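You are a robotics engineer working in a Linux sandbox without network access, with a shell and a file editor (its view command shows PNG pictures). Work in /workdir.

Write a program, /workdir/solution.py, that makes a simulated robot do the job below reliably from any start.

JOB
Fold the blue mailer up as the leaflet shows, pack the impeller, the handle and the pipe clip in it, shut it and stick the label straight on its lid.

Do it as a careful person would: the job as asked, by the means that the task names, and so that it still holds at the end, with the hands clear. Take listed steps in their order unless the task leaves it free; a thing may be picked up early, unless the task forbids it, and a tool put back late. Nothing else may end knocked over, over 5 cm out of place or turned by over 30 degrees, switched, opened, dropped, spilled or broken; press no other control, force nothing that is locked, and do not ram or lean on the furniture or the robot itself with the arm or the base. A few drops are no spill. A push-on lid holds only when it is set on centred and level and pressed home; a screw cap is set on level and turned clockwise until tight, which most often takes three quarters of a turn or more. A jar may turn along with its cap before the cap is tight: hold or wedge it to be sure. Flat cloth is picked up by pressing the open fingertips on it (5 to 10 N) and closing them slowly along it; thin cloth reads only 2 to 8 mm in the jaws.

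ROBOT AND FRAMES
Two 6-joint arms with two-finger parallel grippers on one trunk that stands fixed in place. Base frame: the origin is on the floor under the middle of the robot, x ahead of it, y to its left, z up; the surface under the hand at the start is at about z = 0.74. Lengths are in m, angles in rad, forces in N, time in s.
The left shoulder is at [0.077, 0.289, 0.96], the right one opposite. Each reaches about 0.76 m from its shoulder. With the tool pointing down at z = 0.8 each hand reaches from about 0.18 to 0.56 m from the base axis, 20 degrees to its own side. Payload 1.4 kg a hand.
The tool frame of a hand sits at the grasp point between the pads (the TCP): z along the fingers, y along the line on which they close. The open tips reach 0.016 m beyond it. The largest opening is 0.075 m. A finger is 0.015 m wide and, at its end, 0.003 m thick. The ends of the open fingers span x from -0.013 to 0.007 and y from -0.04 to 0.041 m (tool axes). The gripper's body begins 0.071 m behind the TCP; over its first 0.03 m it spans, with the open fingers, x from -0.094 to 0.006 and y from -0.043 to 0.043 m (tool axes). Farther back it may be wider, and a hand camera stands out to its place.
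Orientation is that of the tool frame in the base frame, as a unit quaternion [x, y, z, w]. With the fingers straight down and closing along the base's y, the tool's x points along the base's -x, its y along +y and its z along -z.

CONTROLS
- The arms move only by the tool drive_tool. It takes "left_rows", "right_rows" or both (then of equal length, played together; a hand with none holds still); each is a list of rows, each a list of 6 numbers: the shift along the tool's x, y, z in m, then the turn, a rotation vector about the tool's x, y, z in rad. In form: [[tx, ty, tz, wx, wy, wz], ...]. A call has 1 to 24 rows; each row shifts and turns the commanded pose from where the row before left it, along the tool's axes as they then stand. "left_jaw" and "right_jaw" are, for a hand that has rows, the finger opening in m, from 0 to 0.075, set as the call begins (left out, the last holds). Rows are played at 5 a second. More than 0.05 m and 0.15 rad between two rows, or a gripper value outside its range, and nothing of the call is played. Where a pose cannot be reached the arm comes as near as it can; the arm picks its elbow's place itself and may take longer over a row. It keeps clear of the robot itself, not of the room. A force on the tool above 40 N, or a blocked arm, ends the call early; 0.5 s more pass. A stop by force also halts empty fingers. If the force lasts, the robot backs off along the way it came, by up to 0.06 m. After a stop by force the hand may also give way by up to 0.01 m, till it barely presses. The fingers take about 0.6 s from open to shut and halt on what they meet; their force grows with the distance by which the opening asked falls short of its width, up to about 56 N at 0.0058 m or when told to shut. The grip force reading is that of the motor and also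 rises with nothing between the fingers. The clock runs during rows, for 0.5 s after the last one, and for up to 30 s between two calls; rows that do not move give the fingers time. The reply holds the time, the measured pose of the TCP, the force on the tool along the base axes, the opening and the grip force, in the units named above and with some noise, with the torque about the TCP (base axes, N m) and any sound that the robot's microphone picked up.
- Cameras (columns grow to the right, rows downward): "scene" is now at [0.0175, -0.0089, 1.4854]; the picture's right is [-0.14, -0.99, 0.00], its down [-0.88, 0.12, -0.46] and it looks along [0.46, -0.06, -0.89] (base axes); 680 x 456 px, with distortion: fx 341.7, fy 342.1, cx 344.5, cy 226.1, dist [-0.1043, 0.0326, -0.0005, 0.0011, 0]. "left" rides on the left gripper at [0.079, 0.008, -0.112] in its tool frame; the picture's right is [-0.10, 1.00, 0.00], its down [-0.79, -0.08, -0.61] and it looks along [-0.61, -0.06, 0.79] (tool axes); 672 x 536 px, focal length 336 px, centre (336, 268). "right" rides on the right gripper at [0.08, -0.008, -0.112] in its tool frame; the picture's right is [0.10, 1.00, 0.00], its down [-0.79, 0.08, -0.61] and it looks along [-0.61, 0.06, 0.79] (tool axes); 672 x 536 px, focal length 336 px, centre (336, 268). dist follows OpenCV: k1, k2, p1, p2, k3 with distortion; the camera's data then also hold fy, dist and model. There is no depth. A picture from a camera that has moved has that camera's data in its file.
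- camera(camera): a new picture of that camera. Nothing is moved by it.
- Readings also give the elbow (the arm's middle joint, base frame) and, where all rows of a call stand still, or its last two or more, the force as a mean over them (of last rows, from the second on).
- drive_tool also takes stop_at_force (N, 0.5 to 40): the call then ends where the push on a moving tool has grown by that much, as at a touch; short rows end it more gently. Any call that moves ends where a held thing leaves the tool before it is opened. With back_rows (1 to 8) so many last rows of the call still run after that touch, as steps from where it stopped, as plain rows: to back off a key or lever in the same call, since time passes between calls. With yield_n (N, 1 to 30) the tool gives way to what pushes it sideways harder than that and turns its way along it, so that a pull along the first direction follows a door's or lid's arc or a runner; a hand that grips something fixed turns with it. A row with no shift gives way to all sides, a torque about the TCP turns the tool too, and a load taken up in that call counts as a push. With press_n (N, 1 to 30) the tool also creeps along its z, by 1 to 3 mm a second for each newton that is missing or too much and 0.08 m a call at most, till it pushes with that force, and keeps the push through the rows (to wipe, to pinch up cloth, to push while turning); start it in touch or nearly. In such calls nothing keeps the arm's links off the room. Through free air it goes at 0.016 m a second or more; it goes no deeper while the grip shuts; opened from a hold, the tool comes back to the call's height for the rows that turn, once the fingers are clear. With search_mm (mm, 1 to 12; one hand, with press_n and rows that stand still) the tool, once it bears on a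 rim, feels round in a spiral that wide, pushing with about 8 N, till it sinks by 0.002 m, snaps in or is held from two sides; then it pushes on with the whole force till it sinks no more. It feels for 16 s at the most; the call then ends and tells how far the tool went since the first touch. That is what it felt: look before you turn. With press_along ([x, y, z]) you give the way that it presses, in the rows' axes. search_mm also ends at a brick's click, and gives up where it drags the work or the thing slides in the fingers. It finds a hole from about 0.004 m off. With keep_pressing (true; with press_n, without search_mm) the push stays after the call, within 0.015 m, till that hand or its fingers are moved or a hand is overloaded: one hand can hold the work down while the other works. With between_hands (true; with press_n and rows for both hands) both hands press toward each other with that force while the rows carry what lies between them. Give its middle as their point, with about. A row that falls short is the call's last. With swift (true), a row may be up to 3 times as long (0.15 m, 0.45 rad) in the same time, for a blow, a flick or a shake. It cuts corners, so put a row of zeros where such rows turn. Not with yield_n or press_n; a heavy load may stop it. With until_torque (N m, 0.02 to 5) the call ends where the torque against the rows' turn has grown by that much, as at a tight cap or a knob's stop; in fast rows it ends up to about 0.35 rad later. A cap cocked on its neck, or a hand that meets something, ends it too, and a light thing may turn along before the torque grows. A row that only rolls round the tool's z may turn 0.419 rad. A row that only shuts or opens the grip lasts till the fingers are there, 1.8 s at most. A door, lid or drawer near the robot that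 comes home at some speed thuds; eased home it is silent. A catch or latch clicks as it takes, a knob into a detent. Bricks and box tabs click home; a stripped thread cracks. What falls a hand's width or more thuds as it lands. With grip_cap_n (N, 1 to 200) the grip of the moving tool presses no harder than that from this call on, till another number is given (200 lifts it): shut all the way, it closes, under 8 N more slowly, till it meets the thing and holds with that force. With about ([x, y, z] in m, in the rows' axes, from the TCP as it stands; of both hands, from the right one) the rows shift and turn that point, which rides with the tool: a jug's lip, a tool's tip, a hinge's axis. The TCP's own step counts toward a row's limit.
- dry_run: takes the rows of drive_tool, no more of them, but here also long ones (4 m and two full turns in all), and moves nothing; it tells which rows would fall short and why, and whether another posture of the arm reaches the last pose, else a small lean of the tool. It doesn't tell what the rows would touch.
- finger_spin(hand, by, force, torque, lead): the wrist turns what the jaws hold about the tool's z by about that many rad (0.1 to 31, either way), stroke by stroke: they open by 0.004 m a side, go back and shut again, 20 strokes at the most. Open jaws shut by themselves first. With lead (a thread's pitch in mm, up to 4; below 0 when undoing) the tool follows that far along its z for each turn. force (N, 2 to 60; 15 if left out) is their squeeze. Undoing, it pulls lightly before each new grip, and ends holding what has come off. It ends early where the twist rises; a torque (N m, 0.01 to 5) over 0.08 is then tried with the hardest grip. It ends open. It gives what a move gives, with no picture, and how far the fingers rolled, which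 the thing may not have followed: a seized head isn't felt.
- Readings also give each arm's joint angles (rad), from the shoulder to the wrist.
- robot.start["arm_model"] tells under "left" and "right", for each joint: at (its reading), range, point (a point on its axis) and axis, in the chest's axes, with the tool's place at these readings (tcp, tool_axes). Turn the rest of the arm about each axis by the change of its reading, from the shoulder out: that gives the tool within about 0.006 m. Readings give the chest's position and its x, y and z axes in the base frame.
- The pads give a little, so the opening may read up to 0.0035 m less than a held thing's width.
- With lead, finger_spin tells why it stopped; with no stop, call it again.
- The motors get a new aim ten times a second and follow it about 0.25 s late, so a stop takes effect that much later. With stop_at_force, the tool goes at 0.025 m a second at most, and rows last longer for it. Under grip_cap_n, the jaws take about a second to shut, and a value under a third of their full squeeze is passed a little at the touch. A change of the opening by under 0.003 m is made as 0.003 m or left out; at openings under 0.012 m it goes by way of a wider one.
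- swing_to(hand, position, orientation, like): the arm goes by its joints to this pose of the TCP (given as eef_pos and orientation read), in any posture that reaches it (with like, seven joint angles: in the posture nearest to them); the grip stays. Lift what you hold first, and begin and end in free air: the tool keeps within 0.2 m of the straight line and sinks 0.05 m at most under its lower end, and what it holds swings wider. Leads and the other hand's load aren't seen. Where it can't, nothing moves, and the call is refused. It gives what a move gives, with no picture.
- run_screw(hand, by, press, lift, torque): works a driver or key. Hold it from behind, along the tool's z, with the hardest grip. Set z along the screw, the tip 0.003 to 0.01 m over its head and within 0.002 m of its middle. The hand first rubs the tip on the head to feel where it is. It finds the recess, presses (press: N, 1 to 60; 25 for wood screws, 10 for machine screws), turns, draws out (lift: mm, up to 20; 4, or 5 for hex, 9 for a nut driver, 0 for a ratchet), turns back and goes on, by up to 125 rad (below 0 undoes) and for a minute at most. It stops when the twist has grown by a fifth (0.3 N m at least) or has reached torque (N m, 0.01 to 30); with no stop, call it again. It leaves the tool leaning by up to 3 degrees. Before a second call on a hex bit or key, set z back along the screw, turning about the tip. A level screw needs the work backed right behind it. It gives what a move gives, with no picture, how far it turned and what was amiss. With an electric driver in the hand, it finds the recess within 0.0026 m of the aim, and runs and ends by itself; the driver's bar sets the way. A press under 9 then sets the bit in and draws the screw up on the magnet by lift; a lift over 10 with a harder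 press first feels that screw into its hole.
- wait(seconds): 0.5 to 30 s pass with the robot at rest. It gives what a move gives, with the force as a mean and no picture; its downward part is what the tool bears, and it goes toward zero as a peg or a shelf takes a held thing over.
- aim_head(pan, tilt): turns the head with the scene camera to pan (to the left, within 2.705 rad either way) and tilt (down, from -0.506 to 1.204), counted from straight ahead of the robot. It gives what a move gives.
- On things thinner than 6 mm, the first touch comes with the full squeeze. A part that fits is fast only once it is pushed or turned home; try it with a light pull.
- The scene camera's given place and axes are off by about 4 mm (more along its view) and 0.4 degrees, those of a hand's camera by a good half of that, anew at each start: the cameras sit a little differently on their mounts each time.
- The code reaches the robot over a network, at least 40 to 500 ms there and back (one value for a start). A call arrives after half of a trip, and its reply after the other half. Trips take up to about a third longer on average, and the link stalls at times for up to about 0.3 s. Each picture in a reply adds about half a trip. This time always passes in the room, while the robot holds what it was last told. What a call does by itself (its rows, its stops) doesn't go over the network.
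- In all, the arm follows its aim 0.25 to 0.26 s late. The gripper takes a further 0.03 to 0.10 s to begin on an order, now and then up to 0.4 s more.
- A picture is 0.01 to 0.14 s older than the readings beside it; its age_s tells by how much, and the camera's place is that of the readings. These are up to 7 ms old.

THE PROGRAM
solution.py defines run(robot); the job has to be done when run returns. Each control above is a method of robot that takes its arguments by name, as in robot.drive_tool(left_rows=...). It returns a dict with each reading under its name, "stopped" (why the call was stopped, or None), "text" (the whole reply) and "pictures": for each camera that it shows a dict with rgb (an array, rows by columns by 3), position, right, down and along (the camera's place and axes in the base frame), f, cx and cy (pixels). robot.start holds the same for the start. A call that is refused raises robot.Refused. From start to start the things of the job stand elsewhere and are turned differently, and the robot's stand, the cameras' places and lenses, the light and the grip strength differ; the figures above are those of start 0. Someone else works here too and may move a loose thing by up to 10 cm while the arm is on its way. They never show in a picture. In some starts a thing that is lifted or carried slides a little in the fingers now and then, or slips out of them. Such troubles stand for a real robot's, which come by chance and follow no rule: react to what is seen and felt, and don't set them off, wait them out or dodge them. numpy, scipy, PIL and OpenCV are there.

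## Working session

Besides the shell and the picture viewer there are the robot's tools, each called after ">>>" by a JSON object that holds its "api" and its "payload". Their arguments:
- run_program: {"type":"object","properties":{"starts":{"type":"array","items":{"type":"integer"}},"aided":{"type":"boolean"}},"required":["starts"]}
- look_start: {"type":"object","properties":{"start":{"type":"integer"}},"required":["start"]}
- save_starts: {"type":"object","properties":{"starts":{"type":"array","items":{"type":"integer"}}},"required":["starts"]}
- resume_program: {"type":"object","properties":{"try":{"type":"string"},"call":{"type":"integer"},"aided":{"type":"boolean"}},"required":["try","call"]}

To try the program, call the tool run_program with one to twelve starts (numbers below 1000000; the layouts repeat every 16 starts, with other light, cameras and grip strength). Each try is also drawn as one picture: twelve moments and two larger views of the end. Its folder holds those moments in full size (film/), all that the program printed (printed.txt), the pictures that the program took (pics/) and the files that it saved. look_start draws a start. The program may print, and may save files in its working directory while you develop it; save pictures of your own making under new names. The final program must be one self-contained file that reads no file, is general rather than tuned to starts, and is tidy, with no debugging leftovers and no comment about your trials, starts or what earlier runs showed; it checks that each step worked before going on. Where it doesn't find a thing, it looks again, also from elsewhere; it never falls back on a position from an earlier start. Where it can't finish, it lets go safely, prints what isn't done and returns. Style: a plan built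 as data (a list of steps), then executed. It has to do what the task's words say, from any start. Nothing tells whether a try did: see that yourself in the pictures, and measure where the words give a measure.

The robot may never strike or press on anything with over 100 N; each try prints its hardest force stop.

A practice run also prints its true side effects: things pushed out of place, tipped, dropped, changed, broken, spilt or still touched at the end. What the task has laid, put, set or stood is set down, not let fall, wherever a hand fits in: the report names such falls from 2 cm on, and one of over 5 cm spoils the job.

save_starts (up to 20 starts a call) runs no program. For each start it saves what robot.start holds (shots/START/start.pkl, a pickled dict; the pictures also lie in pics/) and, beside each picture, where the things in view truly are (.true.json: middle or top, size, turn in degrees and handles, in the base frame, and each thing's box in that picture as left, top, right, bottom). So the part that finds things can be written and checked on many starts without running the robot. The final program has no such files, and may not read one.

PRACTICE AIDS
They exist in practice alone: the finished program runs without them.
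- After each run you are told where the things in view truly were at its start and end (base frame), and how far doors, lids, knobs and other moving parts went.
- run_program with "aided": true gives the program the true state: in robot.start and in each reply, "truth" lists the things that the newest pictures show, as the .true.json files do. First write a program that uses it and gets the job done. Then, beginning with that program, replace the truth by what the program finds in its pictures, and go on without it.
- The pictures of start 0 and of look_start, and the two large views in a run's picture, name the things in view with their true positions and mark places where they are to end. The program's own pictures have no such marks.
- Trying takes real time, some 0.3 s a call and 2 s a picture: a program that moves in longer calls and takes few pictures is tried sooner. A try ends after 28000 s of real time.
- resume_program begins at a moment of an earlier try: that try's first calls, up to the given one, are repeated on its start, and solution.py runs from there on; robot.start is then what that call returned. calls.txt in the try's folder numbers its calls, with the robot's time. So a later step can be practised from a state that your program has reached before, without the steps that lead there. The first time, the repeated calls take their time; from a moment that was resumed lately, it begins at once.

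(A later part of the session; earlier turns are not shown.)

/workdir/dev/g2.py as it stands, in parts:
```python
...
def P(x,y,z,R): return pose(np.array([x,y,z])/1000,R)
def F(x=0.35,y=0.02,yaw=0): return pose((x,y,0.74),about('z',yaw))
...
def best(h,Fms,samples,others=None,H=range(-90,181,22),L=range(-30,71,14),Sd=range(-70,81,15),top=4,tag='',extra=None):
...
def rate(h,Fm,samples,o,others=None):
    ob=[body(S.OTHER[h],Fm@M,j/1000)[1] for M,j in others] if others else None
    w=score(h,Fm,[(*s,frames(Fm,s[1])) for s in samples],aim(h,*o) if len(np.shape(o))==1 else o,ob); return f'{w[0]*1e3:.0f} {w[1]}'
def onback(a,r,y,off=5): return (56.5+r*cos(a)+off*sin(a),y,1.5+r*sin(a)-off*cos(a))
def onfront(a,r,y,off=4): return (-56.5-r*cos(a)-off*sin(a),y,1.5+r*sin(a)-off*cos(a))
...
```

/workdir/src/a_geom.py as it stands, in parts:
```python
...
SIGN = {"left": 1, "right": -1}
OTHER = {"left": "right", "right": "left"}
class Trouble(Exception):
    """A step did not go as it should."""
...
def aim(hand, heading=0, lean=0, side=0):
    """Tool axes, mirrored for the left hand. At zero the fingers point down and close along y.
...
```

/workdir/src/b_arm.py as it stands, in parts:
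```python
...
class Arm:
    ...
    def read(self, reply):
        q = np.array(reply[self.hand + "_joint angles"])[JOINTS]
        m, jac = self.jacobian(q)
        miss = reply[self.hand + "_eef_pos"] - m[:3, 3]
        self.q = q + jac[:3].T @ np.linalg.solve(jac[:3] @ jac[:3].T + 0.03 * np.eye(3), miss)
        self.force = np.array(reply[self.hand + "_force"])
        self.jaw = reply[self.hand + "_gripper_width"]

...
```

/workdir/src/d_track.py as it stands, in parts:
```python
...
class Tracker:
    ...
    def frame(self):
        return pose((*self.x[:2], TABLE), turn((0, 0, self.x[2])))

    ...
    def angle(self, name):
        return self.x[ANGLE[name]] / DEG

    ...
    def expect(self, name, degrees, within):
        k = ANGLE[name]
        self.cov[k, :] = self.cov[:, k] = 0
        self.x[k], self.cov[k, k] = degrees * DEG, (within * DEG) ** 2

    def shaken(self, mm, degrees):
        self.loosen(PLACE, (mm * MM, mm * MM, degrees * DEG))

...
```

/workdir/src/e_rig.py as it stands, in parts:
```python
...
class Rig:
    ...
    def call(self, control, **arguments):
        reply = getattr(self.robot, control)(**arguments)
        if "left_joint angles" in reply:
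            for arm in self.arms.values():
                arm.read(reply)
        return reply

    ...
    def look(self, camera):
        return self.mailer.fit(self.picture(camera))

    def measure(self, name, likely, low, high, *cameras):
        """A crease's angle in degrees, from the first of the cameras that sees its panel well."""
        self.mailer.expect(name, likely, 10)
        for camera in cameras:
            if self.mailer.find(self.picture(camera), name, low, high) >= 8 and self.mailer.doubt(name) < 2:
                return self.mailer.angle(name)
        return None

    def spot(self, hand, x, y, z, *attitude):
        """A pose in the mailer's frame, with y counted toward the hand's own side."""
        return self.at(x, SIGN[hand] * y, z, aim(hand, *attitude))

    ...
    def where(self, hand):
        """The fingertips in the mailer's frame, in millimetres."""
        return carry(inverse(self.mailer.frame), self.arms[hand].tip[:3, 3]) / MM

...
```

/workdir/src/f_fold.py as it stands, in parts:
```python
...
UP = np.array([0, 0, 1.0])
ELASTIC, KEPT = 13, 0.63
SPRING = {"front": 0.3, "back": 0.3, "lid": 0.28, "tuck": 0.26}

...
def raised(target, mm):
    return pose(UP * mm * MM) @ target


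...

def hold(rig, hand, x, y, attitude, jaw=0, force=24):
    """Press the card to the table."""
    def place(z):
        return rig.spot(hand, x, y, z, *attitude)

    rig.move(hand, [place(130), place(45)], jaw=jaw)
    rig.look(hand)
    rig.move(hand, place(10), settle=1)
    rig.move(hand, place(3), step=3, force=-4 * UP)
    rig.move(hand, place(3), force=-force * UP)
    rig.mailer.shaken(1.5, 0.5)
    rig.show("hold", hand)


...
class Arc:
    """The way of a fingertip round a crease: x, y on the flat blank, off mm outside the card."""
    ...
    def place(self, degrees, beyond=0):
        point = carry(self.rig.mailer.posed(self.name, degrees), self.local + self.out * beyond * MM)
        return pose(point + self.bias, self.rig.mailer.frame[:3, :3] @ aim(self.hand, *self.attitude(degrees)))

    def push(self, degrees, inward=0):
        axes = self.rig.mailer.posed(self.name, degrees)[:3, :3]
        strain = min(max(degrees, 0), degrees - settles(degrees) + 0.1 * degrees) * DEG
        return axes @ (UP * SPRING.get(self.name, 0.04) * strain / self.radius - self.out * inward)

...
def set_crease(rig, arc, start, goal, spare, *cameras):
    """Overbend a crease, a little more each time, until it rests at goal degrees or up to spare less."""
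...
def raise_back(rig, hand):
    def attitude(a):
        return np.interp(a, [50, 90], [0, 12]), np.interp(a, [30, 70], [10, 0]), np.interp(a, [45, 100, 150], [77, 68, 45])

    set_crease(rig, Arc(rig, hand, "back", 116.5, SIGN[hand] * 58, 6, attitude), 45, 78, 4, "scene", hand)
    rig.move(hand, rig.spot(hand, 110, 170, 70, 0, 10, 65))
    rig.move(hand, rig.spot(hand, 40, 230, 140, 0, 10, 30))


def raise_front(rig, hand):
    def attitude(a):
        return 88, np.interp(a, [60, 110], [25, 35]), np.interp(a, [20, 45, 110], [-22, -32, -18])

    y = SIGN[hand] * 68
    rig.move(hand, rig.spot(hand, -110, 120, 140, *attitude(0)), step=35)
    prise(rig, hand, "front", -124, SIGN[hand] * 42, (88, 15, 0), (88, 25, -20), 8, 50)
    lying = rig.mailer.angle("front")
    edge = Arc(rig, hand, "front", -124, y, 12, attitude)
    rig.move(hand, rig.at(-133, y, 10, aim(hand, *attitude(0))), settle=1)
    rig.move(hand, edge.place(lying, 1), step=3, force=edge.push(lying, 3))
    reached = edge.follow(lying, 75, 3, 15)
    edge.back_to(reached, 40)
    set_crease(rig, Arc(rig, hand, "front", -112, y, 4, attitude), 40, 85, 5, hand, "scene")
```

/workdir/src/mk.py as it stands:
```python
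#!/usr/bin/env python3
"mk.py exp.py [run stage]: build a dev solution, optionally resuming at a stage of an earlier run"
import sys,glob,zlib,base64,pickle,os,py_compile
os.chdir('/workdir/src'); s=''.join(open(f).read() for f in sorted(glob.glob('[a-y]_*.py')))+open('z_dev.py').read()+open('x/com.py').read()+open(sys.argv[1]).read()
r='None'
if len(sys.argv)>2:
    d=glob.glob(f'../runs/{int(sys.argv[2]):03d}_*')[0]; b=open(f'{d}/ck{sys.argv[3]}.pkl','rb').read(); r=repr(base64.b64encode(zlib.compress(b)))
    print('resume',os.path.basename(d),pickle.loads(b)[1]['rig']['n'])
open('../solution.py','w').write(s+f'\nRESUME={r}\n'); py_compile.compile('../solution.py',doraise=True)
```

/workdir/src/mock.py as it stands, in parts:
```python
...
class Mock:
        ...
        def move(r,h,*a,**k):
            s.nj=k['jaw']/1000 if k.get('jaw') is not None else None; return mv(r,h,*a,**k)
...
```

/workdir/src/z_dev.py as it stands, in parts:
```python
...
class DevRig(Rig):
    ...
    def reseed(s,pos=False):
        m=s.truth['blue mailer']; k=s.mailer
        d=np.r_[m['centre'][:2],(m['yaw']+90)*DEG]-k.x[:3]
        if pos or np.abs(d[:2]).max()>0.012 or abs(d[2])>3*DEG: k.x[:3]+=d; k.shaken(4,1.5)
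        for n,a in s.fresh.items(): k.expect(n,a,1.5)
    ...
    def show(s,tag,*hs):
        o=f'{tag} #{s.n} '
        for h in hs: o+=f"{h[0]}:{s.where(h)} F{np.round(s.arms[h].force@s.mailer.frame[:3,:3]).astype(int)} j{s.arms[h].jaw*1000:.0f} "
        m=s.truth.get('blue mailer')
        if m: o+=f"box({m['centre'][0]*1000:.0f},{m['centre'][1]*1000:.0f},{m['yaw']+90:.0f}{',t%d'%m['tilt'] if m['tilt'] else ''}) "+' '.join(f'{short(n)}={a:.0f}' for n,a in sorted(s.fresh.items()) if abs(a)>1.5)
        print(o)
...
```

```bash
cd /workdir; grep -v "^truly" runs/038_start11/printed.txt | cut -c1-130 | head -30
```

```text
== 2 hold right 135 10 (60, 30, 0) @21 t=42.7
  look24 right 181/190 d [-3.4  8.9  2.1]
hold #28 r:[129.8 -14.4  -0.7] F[-2 -1 22] j0 box(387,24,-3) 
== 3 lift_lid left @28 t=56.7
  look31 left 98/110 d [-1.  -7.7 -2.4]
edge #36 l:[190.1 132.2   3.2] F[-9  9  3] j0 box(387,24,-3) 
   arc 12 now 3 b-0 #38 l:[190.5 131.6   8. ] F[ 1  8 -2] j0 box(387,24,-3) lw=2
   arc 15 now 9 b-1 #40 l:[190.5 130.9  14. ] F[ 1  7 -2] j0 box(387,24,-3) lw=8
   arc 21 now 23 b-0 #42 l:[190.4 127.3  27.1] F[9 5 0] j0 box(387,24,-3) lw=22
   arc 33 now 29 b-1 #44 l:[189.1 124.2  33. ] F[-5  8  1] j0 box(387,24,-3) lw=29
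   arc 36 now 32 b-1 #46 l:[189.1 122.7  35.4] F[-5  8  1] j0 box(387,24,-3) lw=32
   arc 37 now 85 b-21 #48 l:[177.7  77.1  41.5] F[-7  2  0] j0 box(387,24,-3) lw=12
  arc 37 now 85 b-21 shift[ 9.1  6.3 -2. ] #48 l:[177.7  77.1  41.5] F[-7  2  0] j0 box(387,24,-3) lw=12
  measure left wing likely 43 -> 12.6+-0.6 true 12.4 est(385,26,-3) #52 box(387,24,-3) lw=12
hold #61 r:[-37.8 -13.7  -2.2] F[-4 -1 26] j0 box(387,24,-3) lw=12
root #66 l:[185.3  81.    8.3] F[ 3  3 -2] j0 box(388,23,-4) lw=46
up #68 l:[139.   75.9  98.5] F[ 6 -1 -5] j0 box(389,22,-5) back=48 lw=26 lid=7
  measure back likely 20 -> 22.1+-1.3 true 21.4 est(387,23,-5) #71 box(389,22,-5) back=21 lw=22
== 4 raise_back left @74 t=141.9
   arc 67 now 62 b9 #76 l:[94.7 62.2 58.8] F[6 2 2] j0 box(389,22,-5) back=59 lw=22 lid=-4
   arc 84 now 92 b-4 #78 l:[59.7 55.7 58.2] F[-2 -1  2] j0 box(389,22,-5) back=88 lw=22
   arc 114 now 129 b0 #80 l:[22.9 58.3 51.7] F[7 1 0] j0 box(389,22,-5) back=127 lw=22
   arc 134 now 135 b-2 #82 l:[19.4 58.6 47. ] F[7 1 1] j0 box(389,22,-5) back=131 lw=22 lid=-5
  arc 134 now 135 b-2 shift[ 9.6 -2.8  4.7] #82 l:[19.4 58.6 47. ] F[7 1 1] j0 box(389,22,-5) back=131 lw=22 lid=-5
  measure back likely 77 -> 73.4+-0.7 true 73.7 est(387,23,-5) #85 box(389,22,-5) back=74 lw=22
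   arc 75 now 83 b-1 #87 l:[69.2 54.3 59.4] F[-7 -3  2] j0 box(389,22,-5) back=79 lw=22
   arc 105 now 116 b-5 #89 l:[37.1 61.7 53. ] F[ 8  3 -1] j0 box(389,22,-5) back=114 lw=22
   arc 132 now 134 b-3 #91 l:[21.4 60.6 46.8] F[7 2 0] j0 box(389,22,-5) back=130 lw=22 lid=-3
   arc 139 now 136 b-3 #93 l:[19.9 60.4 45. ] F[8 0 2] j0 box(389,22,-5) back=132 lw=22 lid=-6
   arc 141 now 137 b-4 #95 l:[18.9 60.1 43.9] F[9 2 2] j0 box(389,22,-5) back=133 lw=22 lid=-8
```

```bash
cd /workdir/src; cat > /tmp/t.py <<'E'
import sys; sys.path[:0]=['/workdir/dev']
from g2 import *
import g2
Fm=F(0.39,0.02)
o=[(P(32,-40,3,aim('right',84,28,-9)),0)]
B=dict(back=77,lw=22)
for y in(62,):
  for A,ear in(((35,50),10),((60,90),5),((100,120),5),((130,148),5)):
    best('left',Fm,[(onfront(a,58,y,6),dict(B,front=a,lfe=ear),0) for a in A],o,H=range(-180,181,30),L=range(-40,61,20),Sd=range(-85,86,17),top=4,tag=f'{A}')
for att in((180,20,-55),(180,0,-55),(180,-15,-55),(180,-20,-70),(160,0,-55),(160,0,-70)):
  print(att,rate('left',Fm,[((-100,88,5),dict(B,lfe=55),0)],att,o))
E
time python3 /tmp/t.py
```

```text
(35, 50) 
(60, 90) (90, 0, -34) 34 plate | (76, 28, -29) 33 front | (120, -36, -9) 17 plate | (150, -40, 34) -7 plate
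(100, 120) (120, 12, -34) 42 joint | (-60, 0, 22) 40 front | (48, 48, 4) 37 front | (4, 20, 9) 36 plate
(130, 148) (-60, 0, 38) 43 joint | (120, 24, -38) 41 arm | (30, 44, 8) 38 arm | (90, 20, -55) 32 joint
(180, 20, -55) -1000 ik
(180, 0, -55) -1000 ik
(180, -15, -55) -1000 ik
(180, -20, -70) -1000 ik
(160, 0, -55) -1000 ik
(160, 0, -70) -1000 ik
real	0m26.088s
user	0m21.911s
sys	0m1.011s
```

```bash
cd /workdir/src; cat > /tmp/t.py <<'E'
import sys; sys.path[:0]=['/workdir/dev']
from g2 import *
import g2
Fm=F(0.39,0.02)
for X,Yh,oh in((32,-25,(84,32,-8)),(32,0,(84,32,-8)),(25,10,(84,35,-8))):
  o=[(P(X,Yh,3,aim('right',*oh)),0)]
  for Y in(22,35):
    print(X,Yh,Y,[rate('left',Fm,[(onfront(a,72,Y,0),dict(back=77,front=a,lw=24),0) for a in(0,25,50)],op,o) for op in((88,0,0),(88,8,0),(88,15,0),(0,-5,0),(0,5,0))])
E
time python3 /tmp/t.py
```

```text
32 -25 22 ['-14 arm', '6 arm', '27 arm', '-9 arm', '-12 plate']
32 -25 35 ['-5 arm', '17 arm', '32 arm', '-10 arm', '-12 plate']
32 0 22 ['-26 arm', '-12 arm', '7 arm', '-21 arm', '-12 plate']
32 0 35 ['-20 arm', '-2 arm', '18 arm', '-17 arm', '-12 plate']
25 10 22 ['-35 arm', '-17 arm', '4 arm', '-29 arm', '-12 plate']
25 10 35 ['-27 arm', '-6 arm', '15 arm', '-24 arm', '-12 plate']
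real	0m5.735s
user	0m2.866s
sys	0m0.484s
```

```bash
cd /workdir/src; cat > x/x5.py <<'E'
def trial(rig,hand,name,x,y,att,push,opp,top):
    arc=Arc(rig,hand,name,x,y,0,lambda a:att); o=OTHER[hand]
    out=rig.mailer.frame[:3,:3]@arc.out
    def pl(a,b=0,up=0): return raised(arc.place(a,b),up)
    def st():
        rig.call('camera',camera=hand); w=rig.where(hand); f=rig.arms[hand].force; return f"({w[0]:.0f},{w[1]:.0f},{w[2]:.1f} F{f@out:.0f} a{rig.fresh.get(name)})"
    rig.move(hand,[pl(0,10,40),pl(0,10,20)],jaw=0,settle=1); rig.call('camera',camera='scene'); rig.reseed(True); rig.look('scene'); rig.look(hand)
    rig.move(o,rig.arms[o].goal,force=out*opp-24*UP)
    rig.move(hand,pl(0,7,5),settle=2)
    rig.move(hand,pl(0,7,-1),step=2,force=-2*UP); s=st()
    ramp=np.linspace(0.15,1,7)
    rig.move(hand,[pl(0,7-9*k,-1) for k in ramp],force=[arc.push(0,push*k)-2*UP for k in ramp]); s+=st()
    arc.bias=(rig.arms[hand].tip-pl(0))[:3,3]*(1,1,0)
    for t in top:
        rig.move(hand,[pl(t)],step=2,force=[arc.push(t,push)]); s+=st()
        if rig.where(hand)[0]>-95: break
    m=rig.truth['blue mailer']; print('T',att,push,opp,s,m['centre'][:2],m['yaw']+90)
    arc.bias*=0; rig.move(hand,[pl(15,12),pl(0,12,15)],step=5); rig.mailer.shaken(2,1)
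def trials(rig):
    for att,push,opp in(((88,10,0),3,2),((88,10,0),4.5,3),((88,10,8),4.5,3),((88,10,-8),4.5,3)):
        trial(rig,'left','front',-124,24,att,push,opp,(-2,2,6,10,15))
    trial(rig,'left','front',-124,24,(88,10,0),5,3,(-2,2,6,10,15,21,28,36,45,55))
DEV=[(init,)]*7+[(trials,),(stop,)]
E
./mk.py x/x5.py 38 7; python3 mock.py 11
```

```text
resume 038_start11 121
== 7 trials @121 l:carm 1@129-233(-121,24,10)
== 8 stop @236
```

>>> {"api": "resume_program", "payload": {"try": "038_start11", "call": 121, "aided": true}}

```text
start 11: the program ran to its end; ended at 237 s after 11 calls; force stops 0; side effects: wp mailer is still touched; picture: runs/039_start11/film.png
truly, at the start (base frame, m): blue mailer middle [0.256, 0.042, 0.741], turned -98.0 degrees; impeller middle [0.341, 0.363, 0.748], turned -130.0 degrees; blue mailer inside top [0.26, 0.042, 0.743], turned -98.0 degrees; handle middle [0.527, 0.298, 0.748], turned 97.0 degrees; pipe clip middle [0.423, 0.427, 0.748], turned 170.0 degrees; label middle [0.232, -0.3, 0.815], turned -119.0 degrees; label feeder middle [0.264, -0.319, 0.777], turned -119.0 degrees; blue mailer right lid wing middle [0.419, -0.084, 0.741], turned to 0.0 degrees (shut 90.0, open 0.0); blue mailer right inner wall middle [0.228, -0.152, 0.741], turned to 0.0 degrees (shut 90.0, open 0.0); blue mailer right back ear middle [0.329, -0.079, 0.741], turned to 0.0 degrees (shut 90.0, open 0.0); blue mailer right wall top middle [0.234, -0.116, 0.741], turned to 0.0 degrees (shut 90.0, open 0.0); blue mailer right outer wall middle [0.239, -0.079, 0.741], turned to -0.0 degrees (shut 90.0, open 0.0); blue mailer lid middle [0.434, 0.017, 0.741], turned to -0.0 degrees (shut 90.0, open 0.0); blue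 mailer tuck flap middle [0.518, 0.006, 0.741], turned to -0.0 degrees (shut 90.0, open 0.0); blue mailer back wall middle [0.346, 0.03, 0.741], turned to -0.0 degrees (shut 90.0, open 0.0); blue mailer left inner wall middle [0.283, 0.237, 0.741], turned to 0.0 degrees (shut 90.0, open 0.0)
truly, at the end (base frame, m): blue mailer middle [0.391, 0.023, 0.741], turned -95.0 degrees; blue mailer inside top [0.395, 0.022, 0.743], turned -95.0 degrees; label middle [0.232, -0.3, 0.815], turned -119.0 degrees; blue mailer front wall middle [0.301, 0.03, 0.742], turned to 0.0 degrees (shut 90.0, open 0.0); blue mailer back wall middle [0.455, 0.017, 0.775], turned to 77.4 degrees (shut 90.0, open 0.0); blue mailer right back ear middle [0.446, -0.092, 0.773], turned to -1.3 degrees (shut 90.0, open 0.0); blue mailer right outer wall middle [0.381, -0.099, 0.742], turned to 0.0 degrees (shut 90.0, open 0.0); blue mailer left front ear middle [0.311, 0.14, 0.742], turned to 0.0 degrees (shut 90.0, open 0.0); blue mailer lid middle [0.474, 0.016, 0.861], turned to -0.7 degrees (shut 90.0, open 0.0); blue mailer right wall top middle [0.378, -0.137, 0.742], turned to 0.2 degrees (shut 90.0, open 0.0); blue mailer right lid wing middle [0.466, -0.086, 0.861], turned to 0.1 degrees (shut 90.0, open 0.0); blue mailer right front ear middle [0.293, -0.08, 0.742], turned to 0.0 degrees (shut 90.0, open 0.0); blue mailer left back ear middle [0.464, 0.127, 0.773], turned to -1.3 degrees (shut 90.0, open 0.0); blue mailer left outer wall middle [0.401, 0.145, 0.741], turned to -0.0 degrees (shut 90.0, open 0.0); blue mailer right inner wall middle [0.375, -0.173, 0.742], turned to -0.0 degrees (shut 90.0, open 0.0); blue mailer left lid wing middle [0.474, 0.117, 0.863], turned to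 21.7 degrees (shut 90.0, open 0.0)
truly, parts that move: blue mailer right lid wing turns from 90 (shut) to 0 (open) degrees: 0 at the start, 0 to 0.1 on the way, 0.1 at the end; blue mailer right inner wall turns from 90 (shut) to 0 (open) degrees: 0 at the start, 0 to 0 on the way, -0 at the end; blue mailer right back ear turns from 90 (shut) to 0 (open) degrees: 0 at the start, -1.3 to 0.1 on the way, -1.3 at the end; blue mailer right wall top turns from 90 (shut) to 0 (open) degrees: 0 at the start, 0 to 0.2 on the way, 0.2 at the end; blue mailer right outer wall turns from 90 (shut) to 0 (open) degrees: -0 at the start, -0 to -0 on the way, 0 at the end; blue mailer lid turns from 90 (shut) to 0 (open) degrees: -0 at the start, -10 to 6.8 on the way, -0.7 at the end; blue mailer tuck flap turns from 90 (shut) to 0 (open) degrees: -0 at the start, -0.6 to 0.2 on the way, -0.6 at the end; blue mailer back wall turns from 90 (shut) to 0 (open) degrees: -0 at the start, -0.1 to 135.6 on the way, 77.4 at the end
== 7 trials @121 t=222.3
  !! 132 None ['left hand out of reach, approached as far as the arm can: row 4 (row 4: the arm would meet the other arm; short by 0.005 m and 0.017 rad)']
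EXC Trouble('the move was cut short: out of reach') [('trials', 943), ('trial', 934), ('move', 623), ('play', 606)]
```

```bash
cd /workdir/src; cat > /tmp/t.py <<'E'
import sys; sys.path[:0]=['/workdir/dev']
from g2 import *
import g2
Fm=F(0.39,0.02)
o=[(P(-97,68,32,aim('left',88,25,-42)),0)]
best('right',Fm,[(onback(a,165,-20,-5),dict(back=a,lw=22),0) for a in(86,65,48)],o,H=range(-20,101,20),L=range(10,71,15),Sd=range(-60,31,15),top=3)
for p,op in(((-136,68,32),(88,25,-18)),((-97,68,32),(88,25,-42)),((-97,68,32),(88,25,-36)),((-97,68,32),(70,25,-30)),((-97,68,32),(100,25,-42))): print(p,op,rate('left',Fm,[(p,dict(back=77),0)],op))
E
time python3 /tmp/t.py
```

```text
 (52, 40, -60) 61 tuck | (20, 70, -38) 59 lid | (68, 25, -60) 59 tuck
(-136, 68, 32) (88, 25, -18) 10 plate
(-97, 68, 32) (88, 25, -42) 0 plate
(-97, 68, 32) (88, 25, -36) 10 plate
(-97, 68, 32) (70, 25, -30) 15 plate
(-97, 68, 32) (100, 25, -42) -7 plate
real	0m7.578s
user	0m5.184s
sys	0m0.608s
```

```bash
cd /workdir/src; python3 - <<'E'
s=open('f_fold.py').read()
a=s.index("def raise_front(")
s=s[:a]+'''def lift_front(rig, hand):
    """Rock the blank back by its lid, and let it down with the front wall on a finger."""
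    other, back = OTHER[hand], rig.mailer.angle("back")
    rig.move(hand, [rig.spot(hand, -110, 110, 140, 88, 25, -18), rig.spot(hand, -136, 68, 32, 88, 25, -18)],
             step=35, settle=1)
    rig.look(hand)
    lid = Arc(rig, other, "back", 222, SIGN[other] * 20, -5, lambda a: (45, 40, -35))
    rig.move(other, [raised(lid.place(back + 22), 10), lid.place(back + 7)], settle=1)
    rig.move(other, [lid.place(back - a, -a / 4) for a in (0, 10, 20, 28)], step=7)
    rig.call("camera", camera="scene"); rig.show("tipped", other)
    rig.move(hand, rig.spot(hand, -97, 68, 30, 82, 25, -36), step=8, settle=1)
    rig.move(other, [lid.place(back - a) for a in (20, 10, 0, -8, -22)], step=7)
    rig.call("camera", camera="scene"); rig.show("rests", hand)
    rig.mailer.expect("front", 40, 10)
    rig.mailer.shaken(5, 2)
    hold(rig, other, 30, 25, (84, 32, -8), sighted=False)
    if rig.measure("front", 40, -2, 60, "scene", hand) < 22:
        raise Trouble("the front wall doesn't come off the table")


def raise_front(rig, hand):
    def attitude(a):
        return 85, np.interp(a, [60, 110], [25, 35]), np.interp(a, [45, 110], [-36, -18])

    set_crease(rig, Arc(rig, hand, "front", -110, SIGN[hand] * 68, 6, attitude), 40, 85, 5, "scene", hand)
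'''
s=s.replace("def hold(rig, hand, x, y, attitude, jaw=0, force=24):","def hold(rig, hand, x, y, attitude, jaw=0, force=24, sighted=True):").replace("    rig.look(hand)\n    rig.move(hand, place(10), settle=1)","    if sighted:\n        rig.look(hand)\n    rig.move(hand, place(10), settle=1)")
s=s.replace("45, 78, 4, \"scene\", hand)","45, 78, 6, \"scene\", hand)")
open('f_fold.py','w').write(s)
E
echo "DEV=[(init,),(slide,0.425,0.02,1),(hold,'right',135,10,(60,30,0)),(lift_lid,'left'),(raise_back,'left'),(let_go,'right',60),(lift_front,'left'),(raise_front,'left'),(stop,)]" > x/x4.py; ./mk.py x/x4.py 38 6; python3 mock.py 11
```

```text
resume 038_start11 115
== 6 lift_front left @115 l:carm -23@115-115(-110,110,140) l:arm -19@115-115(-110,110,140) r:carm 8@117-117(-25,-11,79) r:arm 1@117-117(-25,-11,79) r:cross -20@118-121(98,-20,160) r:tuck -4@118-121(116,-20,156) r:lid -3@118-121(119,-20,151)
== 7 raise_front left @129 l:cross -20@129-144(-98,68,35) l:front 2@144-144(-48,68,55)
== 8 stop @146
```

```bash
cd /workdir/src; python3 - <<'E'
s=open('f_fold.py').read()
l='''    lid = Arc(rig, other, "back", 222, SIGN[other] * 20, -5, lambda a: (45, 40, -35))
    rig.move(other, [raised(lid.place(back + 22), 10), lid.place(back + 7)], settle=1)
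'''
s=s.replace(l,'').replace("    rig.move(hand, [rig.spot(hand, -110, 110, 140, 88, 25, -18), rig.spot(hand, -136",l+"    rig.move(hand, [rig.spot(hand, -100, 170, 110, 88, 25, -18), rig.spot(hand, -136")
s=s.replace("lambda a: (45, 40, -35)","lambda a: (50, 40, -25)").replace("SIGN[other] * 20, -5","SIGN[other] * 30, -5")
open('f_fold.py','w').write(s)
E
./mk.py x/x4.py 38 6; python3 mock.py 11
```

```text
resume 038_start11 115
== 6 lift_front left @115 r:cross -20@118-121(98,-30,160) r:lid -4@118-121(119,-30,151) r:tuck -4@118-121(104,-30,159)
== 7 raise_front left @129 l:cross -20@129-144(-98,68,35) l:front 2@144-144(-48,68,55)
== 8 stop @146
```

>>> {"api": "resume_program", "payload": {"try": "038_start11", "call": 115, "aided": true}}

```text
start 11: the program ran to its end; ended at 271 s after 28 calls; force stops 0; side effects: wp mailer is still touched; picture: runs/040_start11/film.png
truly, at the start (base frame, m): blue mailer middle [0.256, 0.042, 0.741], turned -98.0 degrees; impeller middle [0.341, 0.363, 0.748], turned -130.0 degrees; blue mailer inside top [0.26, 0.042, 0.743], turned -98.0 degrees; handle middle [0.527, 0.298, 0.748], turned 97.0 degrees; pipe clip middle [0.423, 0.427, 0.748], turned 170.0 degrees; label middle [0.232, -0.3, 0.815], turned -119.0 degrees; label feeder middle [0.264, -0.319, 0.777], turned -119.0 degrees; blue mailer right lid wing middle [0.419, -0.084, 0.741], turned to 0.0 degrees (shut 90.0, open 0.0); blue mailer right inner wall middle [0.228, -0.152, 0.741], turned to 0.0 degrees (shut 90.0, open 0.0); blue mailer right back ear middle [0.329, -0.079, 0.741], turned to 0.0 degrees (shut 90.0, open 0.0); blue mailer right wall top middle [0.234, -0.116, 0.741], turned to 0.0 degrees (shut 90.0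, open 0.0); blue mailer right outer wall middle [0.239, -0.079, 0.741], turned to -0.0 degrees (shut 90.0, open 0.0); blue mailer lid middle [0.434, 0.017, 0.741], turned to -0.0 degrees (shut 90.0, open 0.0); blue mailer tuck flap middle [0.518, 0.006, 0.741], turned to -0.0 degrees (shut 90.0, open 0.0); blue mailer back wall middle [0.346, 0.03, 0.741], turned to -0.0 degrees (shut 90.0, open 0.0); blue mailer left inner wall middle [0.283, 0.237, 0.741], turned to 0.0 degrees (shut 90.0, open 0.0)
truly, at the end (base frame, m): blue mailer middle [0.416, 0.021, 0.741], turned -101.0 degrees; blue mailer inside top [0.42, 0.02, 0.743], turned -101.0 degrees; handle middle [0.527, 0.298, 0.748], turned 97.0 degrees; pipe clip middle [0.423, 0.427, 0.748], turned 170.0 degrees; label middle [0.232, -0.3, 0.815], turned -119.0 degrees; blue mailer back wall middle [0.485, 0.007, 0.773], turned to 67.0 degrees (shut 90.0, open 0.0); blue mailer left front ear middle [0.35, 0.146, 0.742], turned to -0.0 degrees (shut 90.0, open 0.0); blue mailer front wall middle [0.328, 0.038, 0.742], turned to 0.7 degrees (shut 90.0, open 0.0); blue mailer right outer wall middle [0.392, -0.099, 0.742], turned to 0.7 degrees (shut 90.0, open 0.0); blue mailer right back ear middle [0.463, -0.101, 0.771], turned to -1.3 degrees (shut 90.0, open 0.0); blue mailer right front ear middle [0.307, -0.07, 0.742], turned to 0.0 degrees (shut 90.0, open 0.0); blue mailer right wall top middle [0.385, -0.136, 0.742], turned to 0.1 degrees (shut 90.0, open 0.0); blue mailer lid middle [0.519, 0.0, 0.855], turned to -0.4 degrees (shut 90.0, open 0.0); blue mailer left outer wall middle [0.44, 0.141, 0.742], turned to 0.1 degrees (shut 90.0, open 0.0); blue mailer right lid wing middle [0.499, -0.1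, 0.854], turned to 0.1 degrees (shut 90.0, open 0.0); blue mailer left back ear middle [0.506, 0.115, 0.771], turned to -1.3 degrees (shut 90.0, open 0.0)
truly, parts that move: blue mailer right lid wing turns from 90 (shut) to 0 (open) degrees: 0 at the start, 0 to 0.1 on the way, 0.1 at the end; blue mailer right inner wall turns from 90 (shut) to 0 (open) degrees: 0 at the start, 0 to 0 on the way, -0 at the end; blue mailer right back ear turns from 90 (shut) to 0 (open) degrees: 0 at the start, -1.3 to 0.1 on the way, -1.3 at the end; blue mailer right wall top turns from 90 (shut) to 0 (open) degrees: 0 at the start, 0 to 0.2 on the way, 0.1 at the end; blue mailer right outer wall turns from 90 (shut) to 0 (open) degrees: -0 at the start, -0 to 0.8 on the way, 0.7 at the end; blue mailer lid turns from 90 (shut) to 0 (open) degrees: -0 at the start, -10 to 6.8 on the way, -0.4 at the end; blue mailer tuck flap turns from 90 (shut) to 0 (open) degrees: -0 at the start, -1.4 to 0.2 on the way, -1.4 at the end; blue mailer back wall turns from 90 (shut) to 0 (open) degrees: -0 at the start, -0.1 to 135.6 on the way, 67 at the end
== 6 lift_front left @115 t=212.4
tipped #122 r:[154.3 -28.  126.2] F[-5 -3  1] j0 box(393,22,-5,t13) back=66 lw=22
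rests #127 l:[-96.2  67.8  30.8] F[ 0 -1 -3] j0 box(408,17,-5,t15) back=66
hold #132 r:[ 21.7 -28.   -2.7] F[-1 -1 23] j0 box(416,21,-11) back=67
  measure front likely 40 -> 24.2+-1.4 true 0.7 est(389,24,-4) #133 box(416,21,-11) back=67
== 7 raise_front left @133 t=249.0
   arc 62 now 92 b17 #135 l:[-61.3  54.3  72.3] F[-1  0 -2] j0 box(416,21,-11) back=67
   arc 114 now 129 b9 #137 l:[-22.3  76.6  54.5] F[-2  0  1] j0 box(416,21,-11) back=67
   arc 139 now 149 b-14 #139 l:[-25.2  77.2  25.4] F[-2  0  1] j0 box(416,21,-11) back=67
  arc 139 now 149 b-14 shift[-22.1  -1.1  -8.5] #139 l:[-25.2  77.2  25.4] F[-2  0  1] j0 box(416,21,-11) back=67
  measure front likely 86 -> None true 0.7 est(389,24,-4) #143 box(416,21,-11) back=67
EXC Trouble("the front can't be seen") [('raise_front', 841), ('set_crease', 770)]
```

```bash
cd /workdir/src; sed -i "s/-124,24,att/-124,48,att/; s/-124,24,(88,10,0)/-124,48,(88,10,0)/; s/(88,10,/(88,14,/g" x/x5.py; sed -i 's/SPRING = {"front": 0.3, "back": 0.3, "lid": 0.28, "tuck": 0.26}/YIELD = {"front": 0.14, "back": 0.14, "lid": 0.13, "tuck": 0.12}/; s/        strain = min(max(degrees, 0).*/        torque = YIELD.get(self.name, 0.02) * np.clip(degrees \/ ELASTIC, 0, 1)/; s/UP \* SPRING.get(self.name, 0.04) \* strain \/ self.radius/UP * torque \/ self.radius/' f_fold.py; grep -n "YIELD\|torque" f_fold.py; ./mk.py x/x5.py 38 7; python3 mock.py 11
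```

```text
5:YIELD = {"front": 0.14, "back": 0.14, "lid": 0.13, "tuck": 0.12}
61:        torque = YIELD.get(self.name, 0.02) * np.clip(degrees / ELASTIC, 0, 1)
62:        return axes @ (UP * torque / self.radius - self.out * inward)
resume 038_start11 121
== 7 trials @121 l:carm 14@171-171(-127,48,0) l:cross -20@173-194(-122,48,-1)
== 8 stop @236
```

>>> {"api": "resume_program", "payload": {"try": "038_start11", "call": 121, "aided": true}}

```text
start 11: the program ran to its end; ended at 348 s after 104 calls; force stops 0; side effects: wp mailer is still touched; picture: runs/041_start11/film.png
truly, at the start (base frame, m): blue mailer middle [0.256, 0.042, 0.741], turned -98.0 degrees; impeller middle [0.341, 0.363, 0.748], turned -130.0 degrees; blue mailer inside top [0.26, 0.042, 0.743], turned -98.0 degrees; handle middle [0.527, 0.298, 0.748], turned 97.0 degrees; pipe clip middle [0.423, 0.427, 0.748], turned 170.0 degrees; label middle [0.232, -0.3, 0.815], turned -119.0 degrees; label feeder middle [0.264, -0.319, 0.777], turned -119.0 degrees; blue mailer right lid wing middle [0.419, -0.084, 0.741], turned to 0.0 degrees (shut 90.0, open 0.0); blue mailer right inner wall middle [0.228, -0.152, 0.741], turned to 0.0 degrees (shut 90.0, open 0.0); blue mailer right back ear middle [0.329, -0.079, 0.741], turned to 0.0 degrees (shut 90.0, open 0.0); blue mailer right wall top middle [0.234, -0.116, 0.741], turned to 0.0 degrees (shut 90.0, open 0.0); blue mailer right outer wall middle [0.239, -0.079, 0.741], turned to -0.0 degrees (shut 90.0, open 0.0); blue mailer lid middle [0.434, 0.017, 0.741], turned to -0.0 degrees (shut 90.0, open 0.0); blue mailer tuck flap middle [0.518, 0.006, 0.741], turned to -0.0 degrees (shut 90.0, open 0.0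); blue mailer back wall middle [0.346, 0.03, 0.741], turned to -0.0 degrees (shut 90.0, open 0.0); blue mailer left inner wall middle [0.283, 0.237, 0.741], turned to 0.0 degrees (shut 90.0, open 0.0)
truly, at the end (base frame, m): blue mailer middle [0.394, 0.023, 0.741], turned -97.0 degrees; impeller middle [0.341, 0.363, 0.748], turned -130.0 degrees; blue mailer inside top [0.398, 0.023, 0.743], turned -97.0 degrees; handle middle [0.527, 0.298, 0.748], turned 97.0 degrees; label middle [0.232, -0.3, 0.815], turned -119.0 degrees; blue mailer back wall middle [0.458, 0.016, 0.775], turned to 76.4 degrees (shut 90.0, open 0.0); blue mailer front wall middle [0.304, 0.034, 0.742], turned to 0.3 degrees (shut 90.0, open 0.0); blue mailer left front ear middle [0.318, 0.143, 0.742], turned to 0.0 degrees (shut 90.0, open 0.0); blue mailer right back ear middle [0.446, -0.093, 0.773], turned to -1.3 degrees (shut 90.0, open 0.0); blue mailer right outer wall middle [0.38, -0.098, 0.742], turned to 0.0 degrees (shut 90.0, open 0.0); blue mailer lid middle [0.479, 0.014, 0.861], turned to -0.6 degrees (shut 90.0, open 0.0); blue mailer right wall top middle [0.376, -0.135, 0.742], turned to 0.1 degrees (shut 90.0, open 0.0); blue mailer right lid wing middle [0.467, -0.088, 0.861], turned to 0.1 degrees (shut 90.0, open 0.0); blue mailer right front ear middle [0.293, -0.076, 0.742], turned to 0.0 degrees (shut 90.0, open 0.0); blue mailer left back ear middle [0.471, 0.125, 0.773], turned to -1.3 degrees (shut 90.0, open 0.0); blue mailer left outer wall middle [0.408, 0.145, 0.742], turned to 0.0 degrees (shut 90.0, open 0.0)
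truly, parts that move: blue mailer right lid wing turns from 90 (shut) to 0 (open) degrees: 0 at the start, 0 to 0.1 on the way, 0.1 at the end; blue mailer right inner wall turns from 90 (shut) to 0 (open) degrees: 0 at the start, 0 to 0 on the way, -0 at the end; blue mailer right back ear turns from 90 (shut) to 0 (open) degrees: 0 at the start, -1.3 to 0 on the way, -1.3 at the end; blue mailer right wall top turns from 90 (shut) to 0 (open) degrees: 0 at the start, 0 to 0.2 on the way, 0.1 at the end; blue mailer right outer wall turns from 90 (shut) to 0 (open) degrees: -0 at the start, -0 to -0 on the way, 0 at the end; blue mailer lid turns from 90 (shut) to 0 (open) degrees: -0 at the start, -0.7 to -0 on the way, -0.6 at the end; blue mailer tuck flap turns from 90 (shut) to 0 (open) degrees: -0 at the start, -0 to -0 on the way, -0 at the end; blue mailer back wall turns from 90 (shut) to 0 (open) degrees: -0 at the start, -0 to 77.4 on the way, 76.4 at the end
== 7 trials @121 t=222.3
T (88, 14, 0) 3 2 (-133,50,1.2 F0 a0.0)(-127,50,1.5 F6 a-0.0)(-127,50,2.2 F-0 a0.0)(-126,48,4.4 F3 a0.0)(-106,37,15.9 F0 a0.0)(-99,34,21.5 F0 a0.0)(-97,34,27.3 F-0 a0.0) [0.391, 0.023] -5.0
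T (88, 14, 0) 4.5 3 (-135,50,1.3 F1 a0.0)(-125,50,1.7 F8 a-0.0)(-125,50,2.5 F1 a-0.0)(-124,49,3.7 F6 a-0.0)(-94,34,19.9 F-0 a-0.0) [0.391, 0.023] -5.0
T (88, 14, 8) 4.5 3 (-132,49,1.7 F-0 a-0.0)(-126,49,2.1 F9 a-0.0)(-126,48,2.6 F2 a-0.0)(-126,48,4.0 F4 a-0.0)(-93,34,15.8 F-1 a-0.0) [0.391, 0.023] -5.0
T (88, 14, -8) 4.5 3 (-135,51,1.5 F2 a-0.0)(-132,52,1.6 F11 a-0.0)(-124,47,3.2 F-0 a0.0)(-104,39,15.5 F-0 a-0.0)(-99,35,22.3 F-0 a-0.0)(-94,37,27.7 F0 a-0.0) [0.393, 0.023] -6.0
T (88, 14, 0) 5 3 (-134,50,0.9 F-0 a-0.0)(-125,50,1.5 F10 a-0.0)(-126,49,2.2 F2 a-0.0)(-125,49,2.7 F4 a0.1)(-125,49,7.1 F3 a3.9)(-124,50,10.4 F5 a6.6)(-80,32,33.1 F-0 a0.3) [0.394, 0.023] -7.0
== 8 stop @225 t=347.4
```

```bash
cd /workdir; ls; ls src src/x dev; wc -l src/*.py src/x/*.py
```

```text
__pycache__
dev
pics
runs
shots
solution.py
src
start0
dev:
an4.py
base0.py
blank.py
build.sh
camu.py
e1.py
e10.py
e11.py
e12.py
e2.py
e3.py
e4.py
e5.py
e6.py
e7.py
e8.py
e9.py
fit0.py
flex.py
flex2.py
g2.py
geo.py
kin0.py
lay.py
lib1.py
main.py
mont.py
t1.py
t2.py

src:
a_geom.py
b_arm.py
c_model.py
d_track.py
e_rig.py
f_fold.py
mk.py
mock.py
sh.py
x
z_dev.py

src/x:
com.py
x1.py
x2.py
x3.py
x4.py
x5.py
   74 src/a_geom.py
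  126 src/b_arm.py
   93 src/c_model.py
  245 src/d_track.py
   93 src/e_rig.py
  210 src/f_fold.py
    9 src/mk.py
   60 src/mock.py
   19 src/sh.py
   66 src/z_dev.py
   25 src/x/com.py
   58 src/x/x1.py
   36 src/x/x2.py
   25 src/x/x3.py
    1 src/x/x4.py
   23 src/x/x5.py
 1163 total
```

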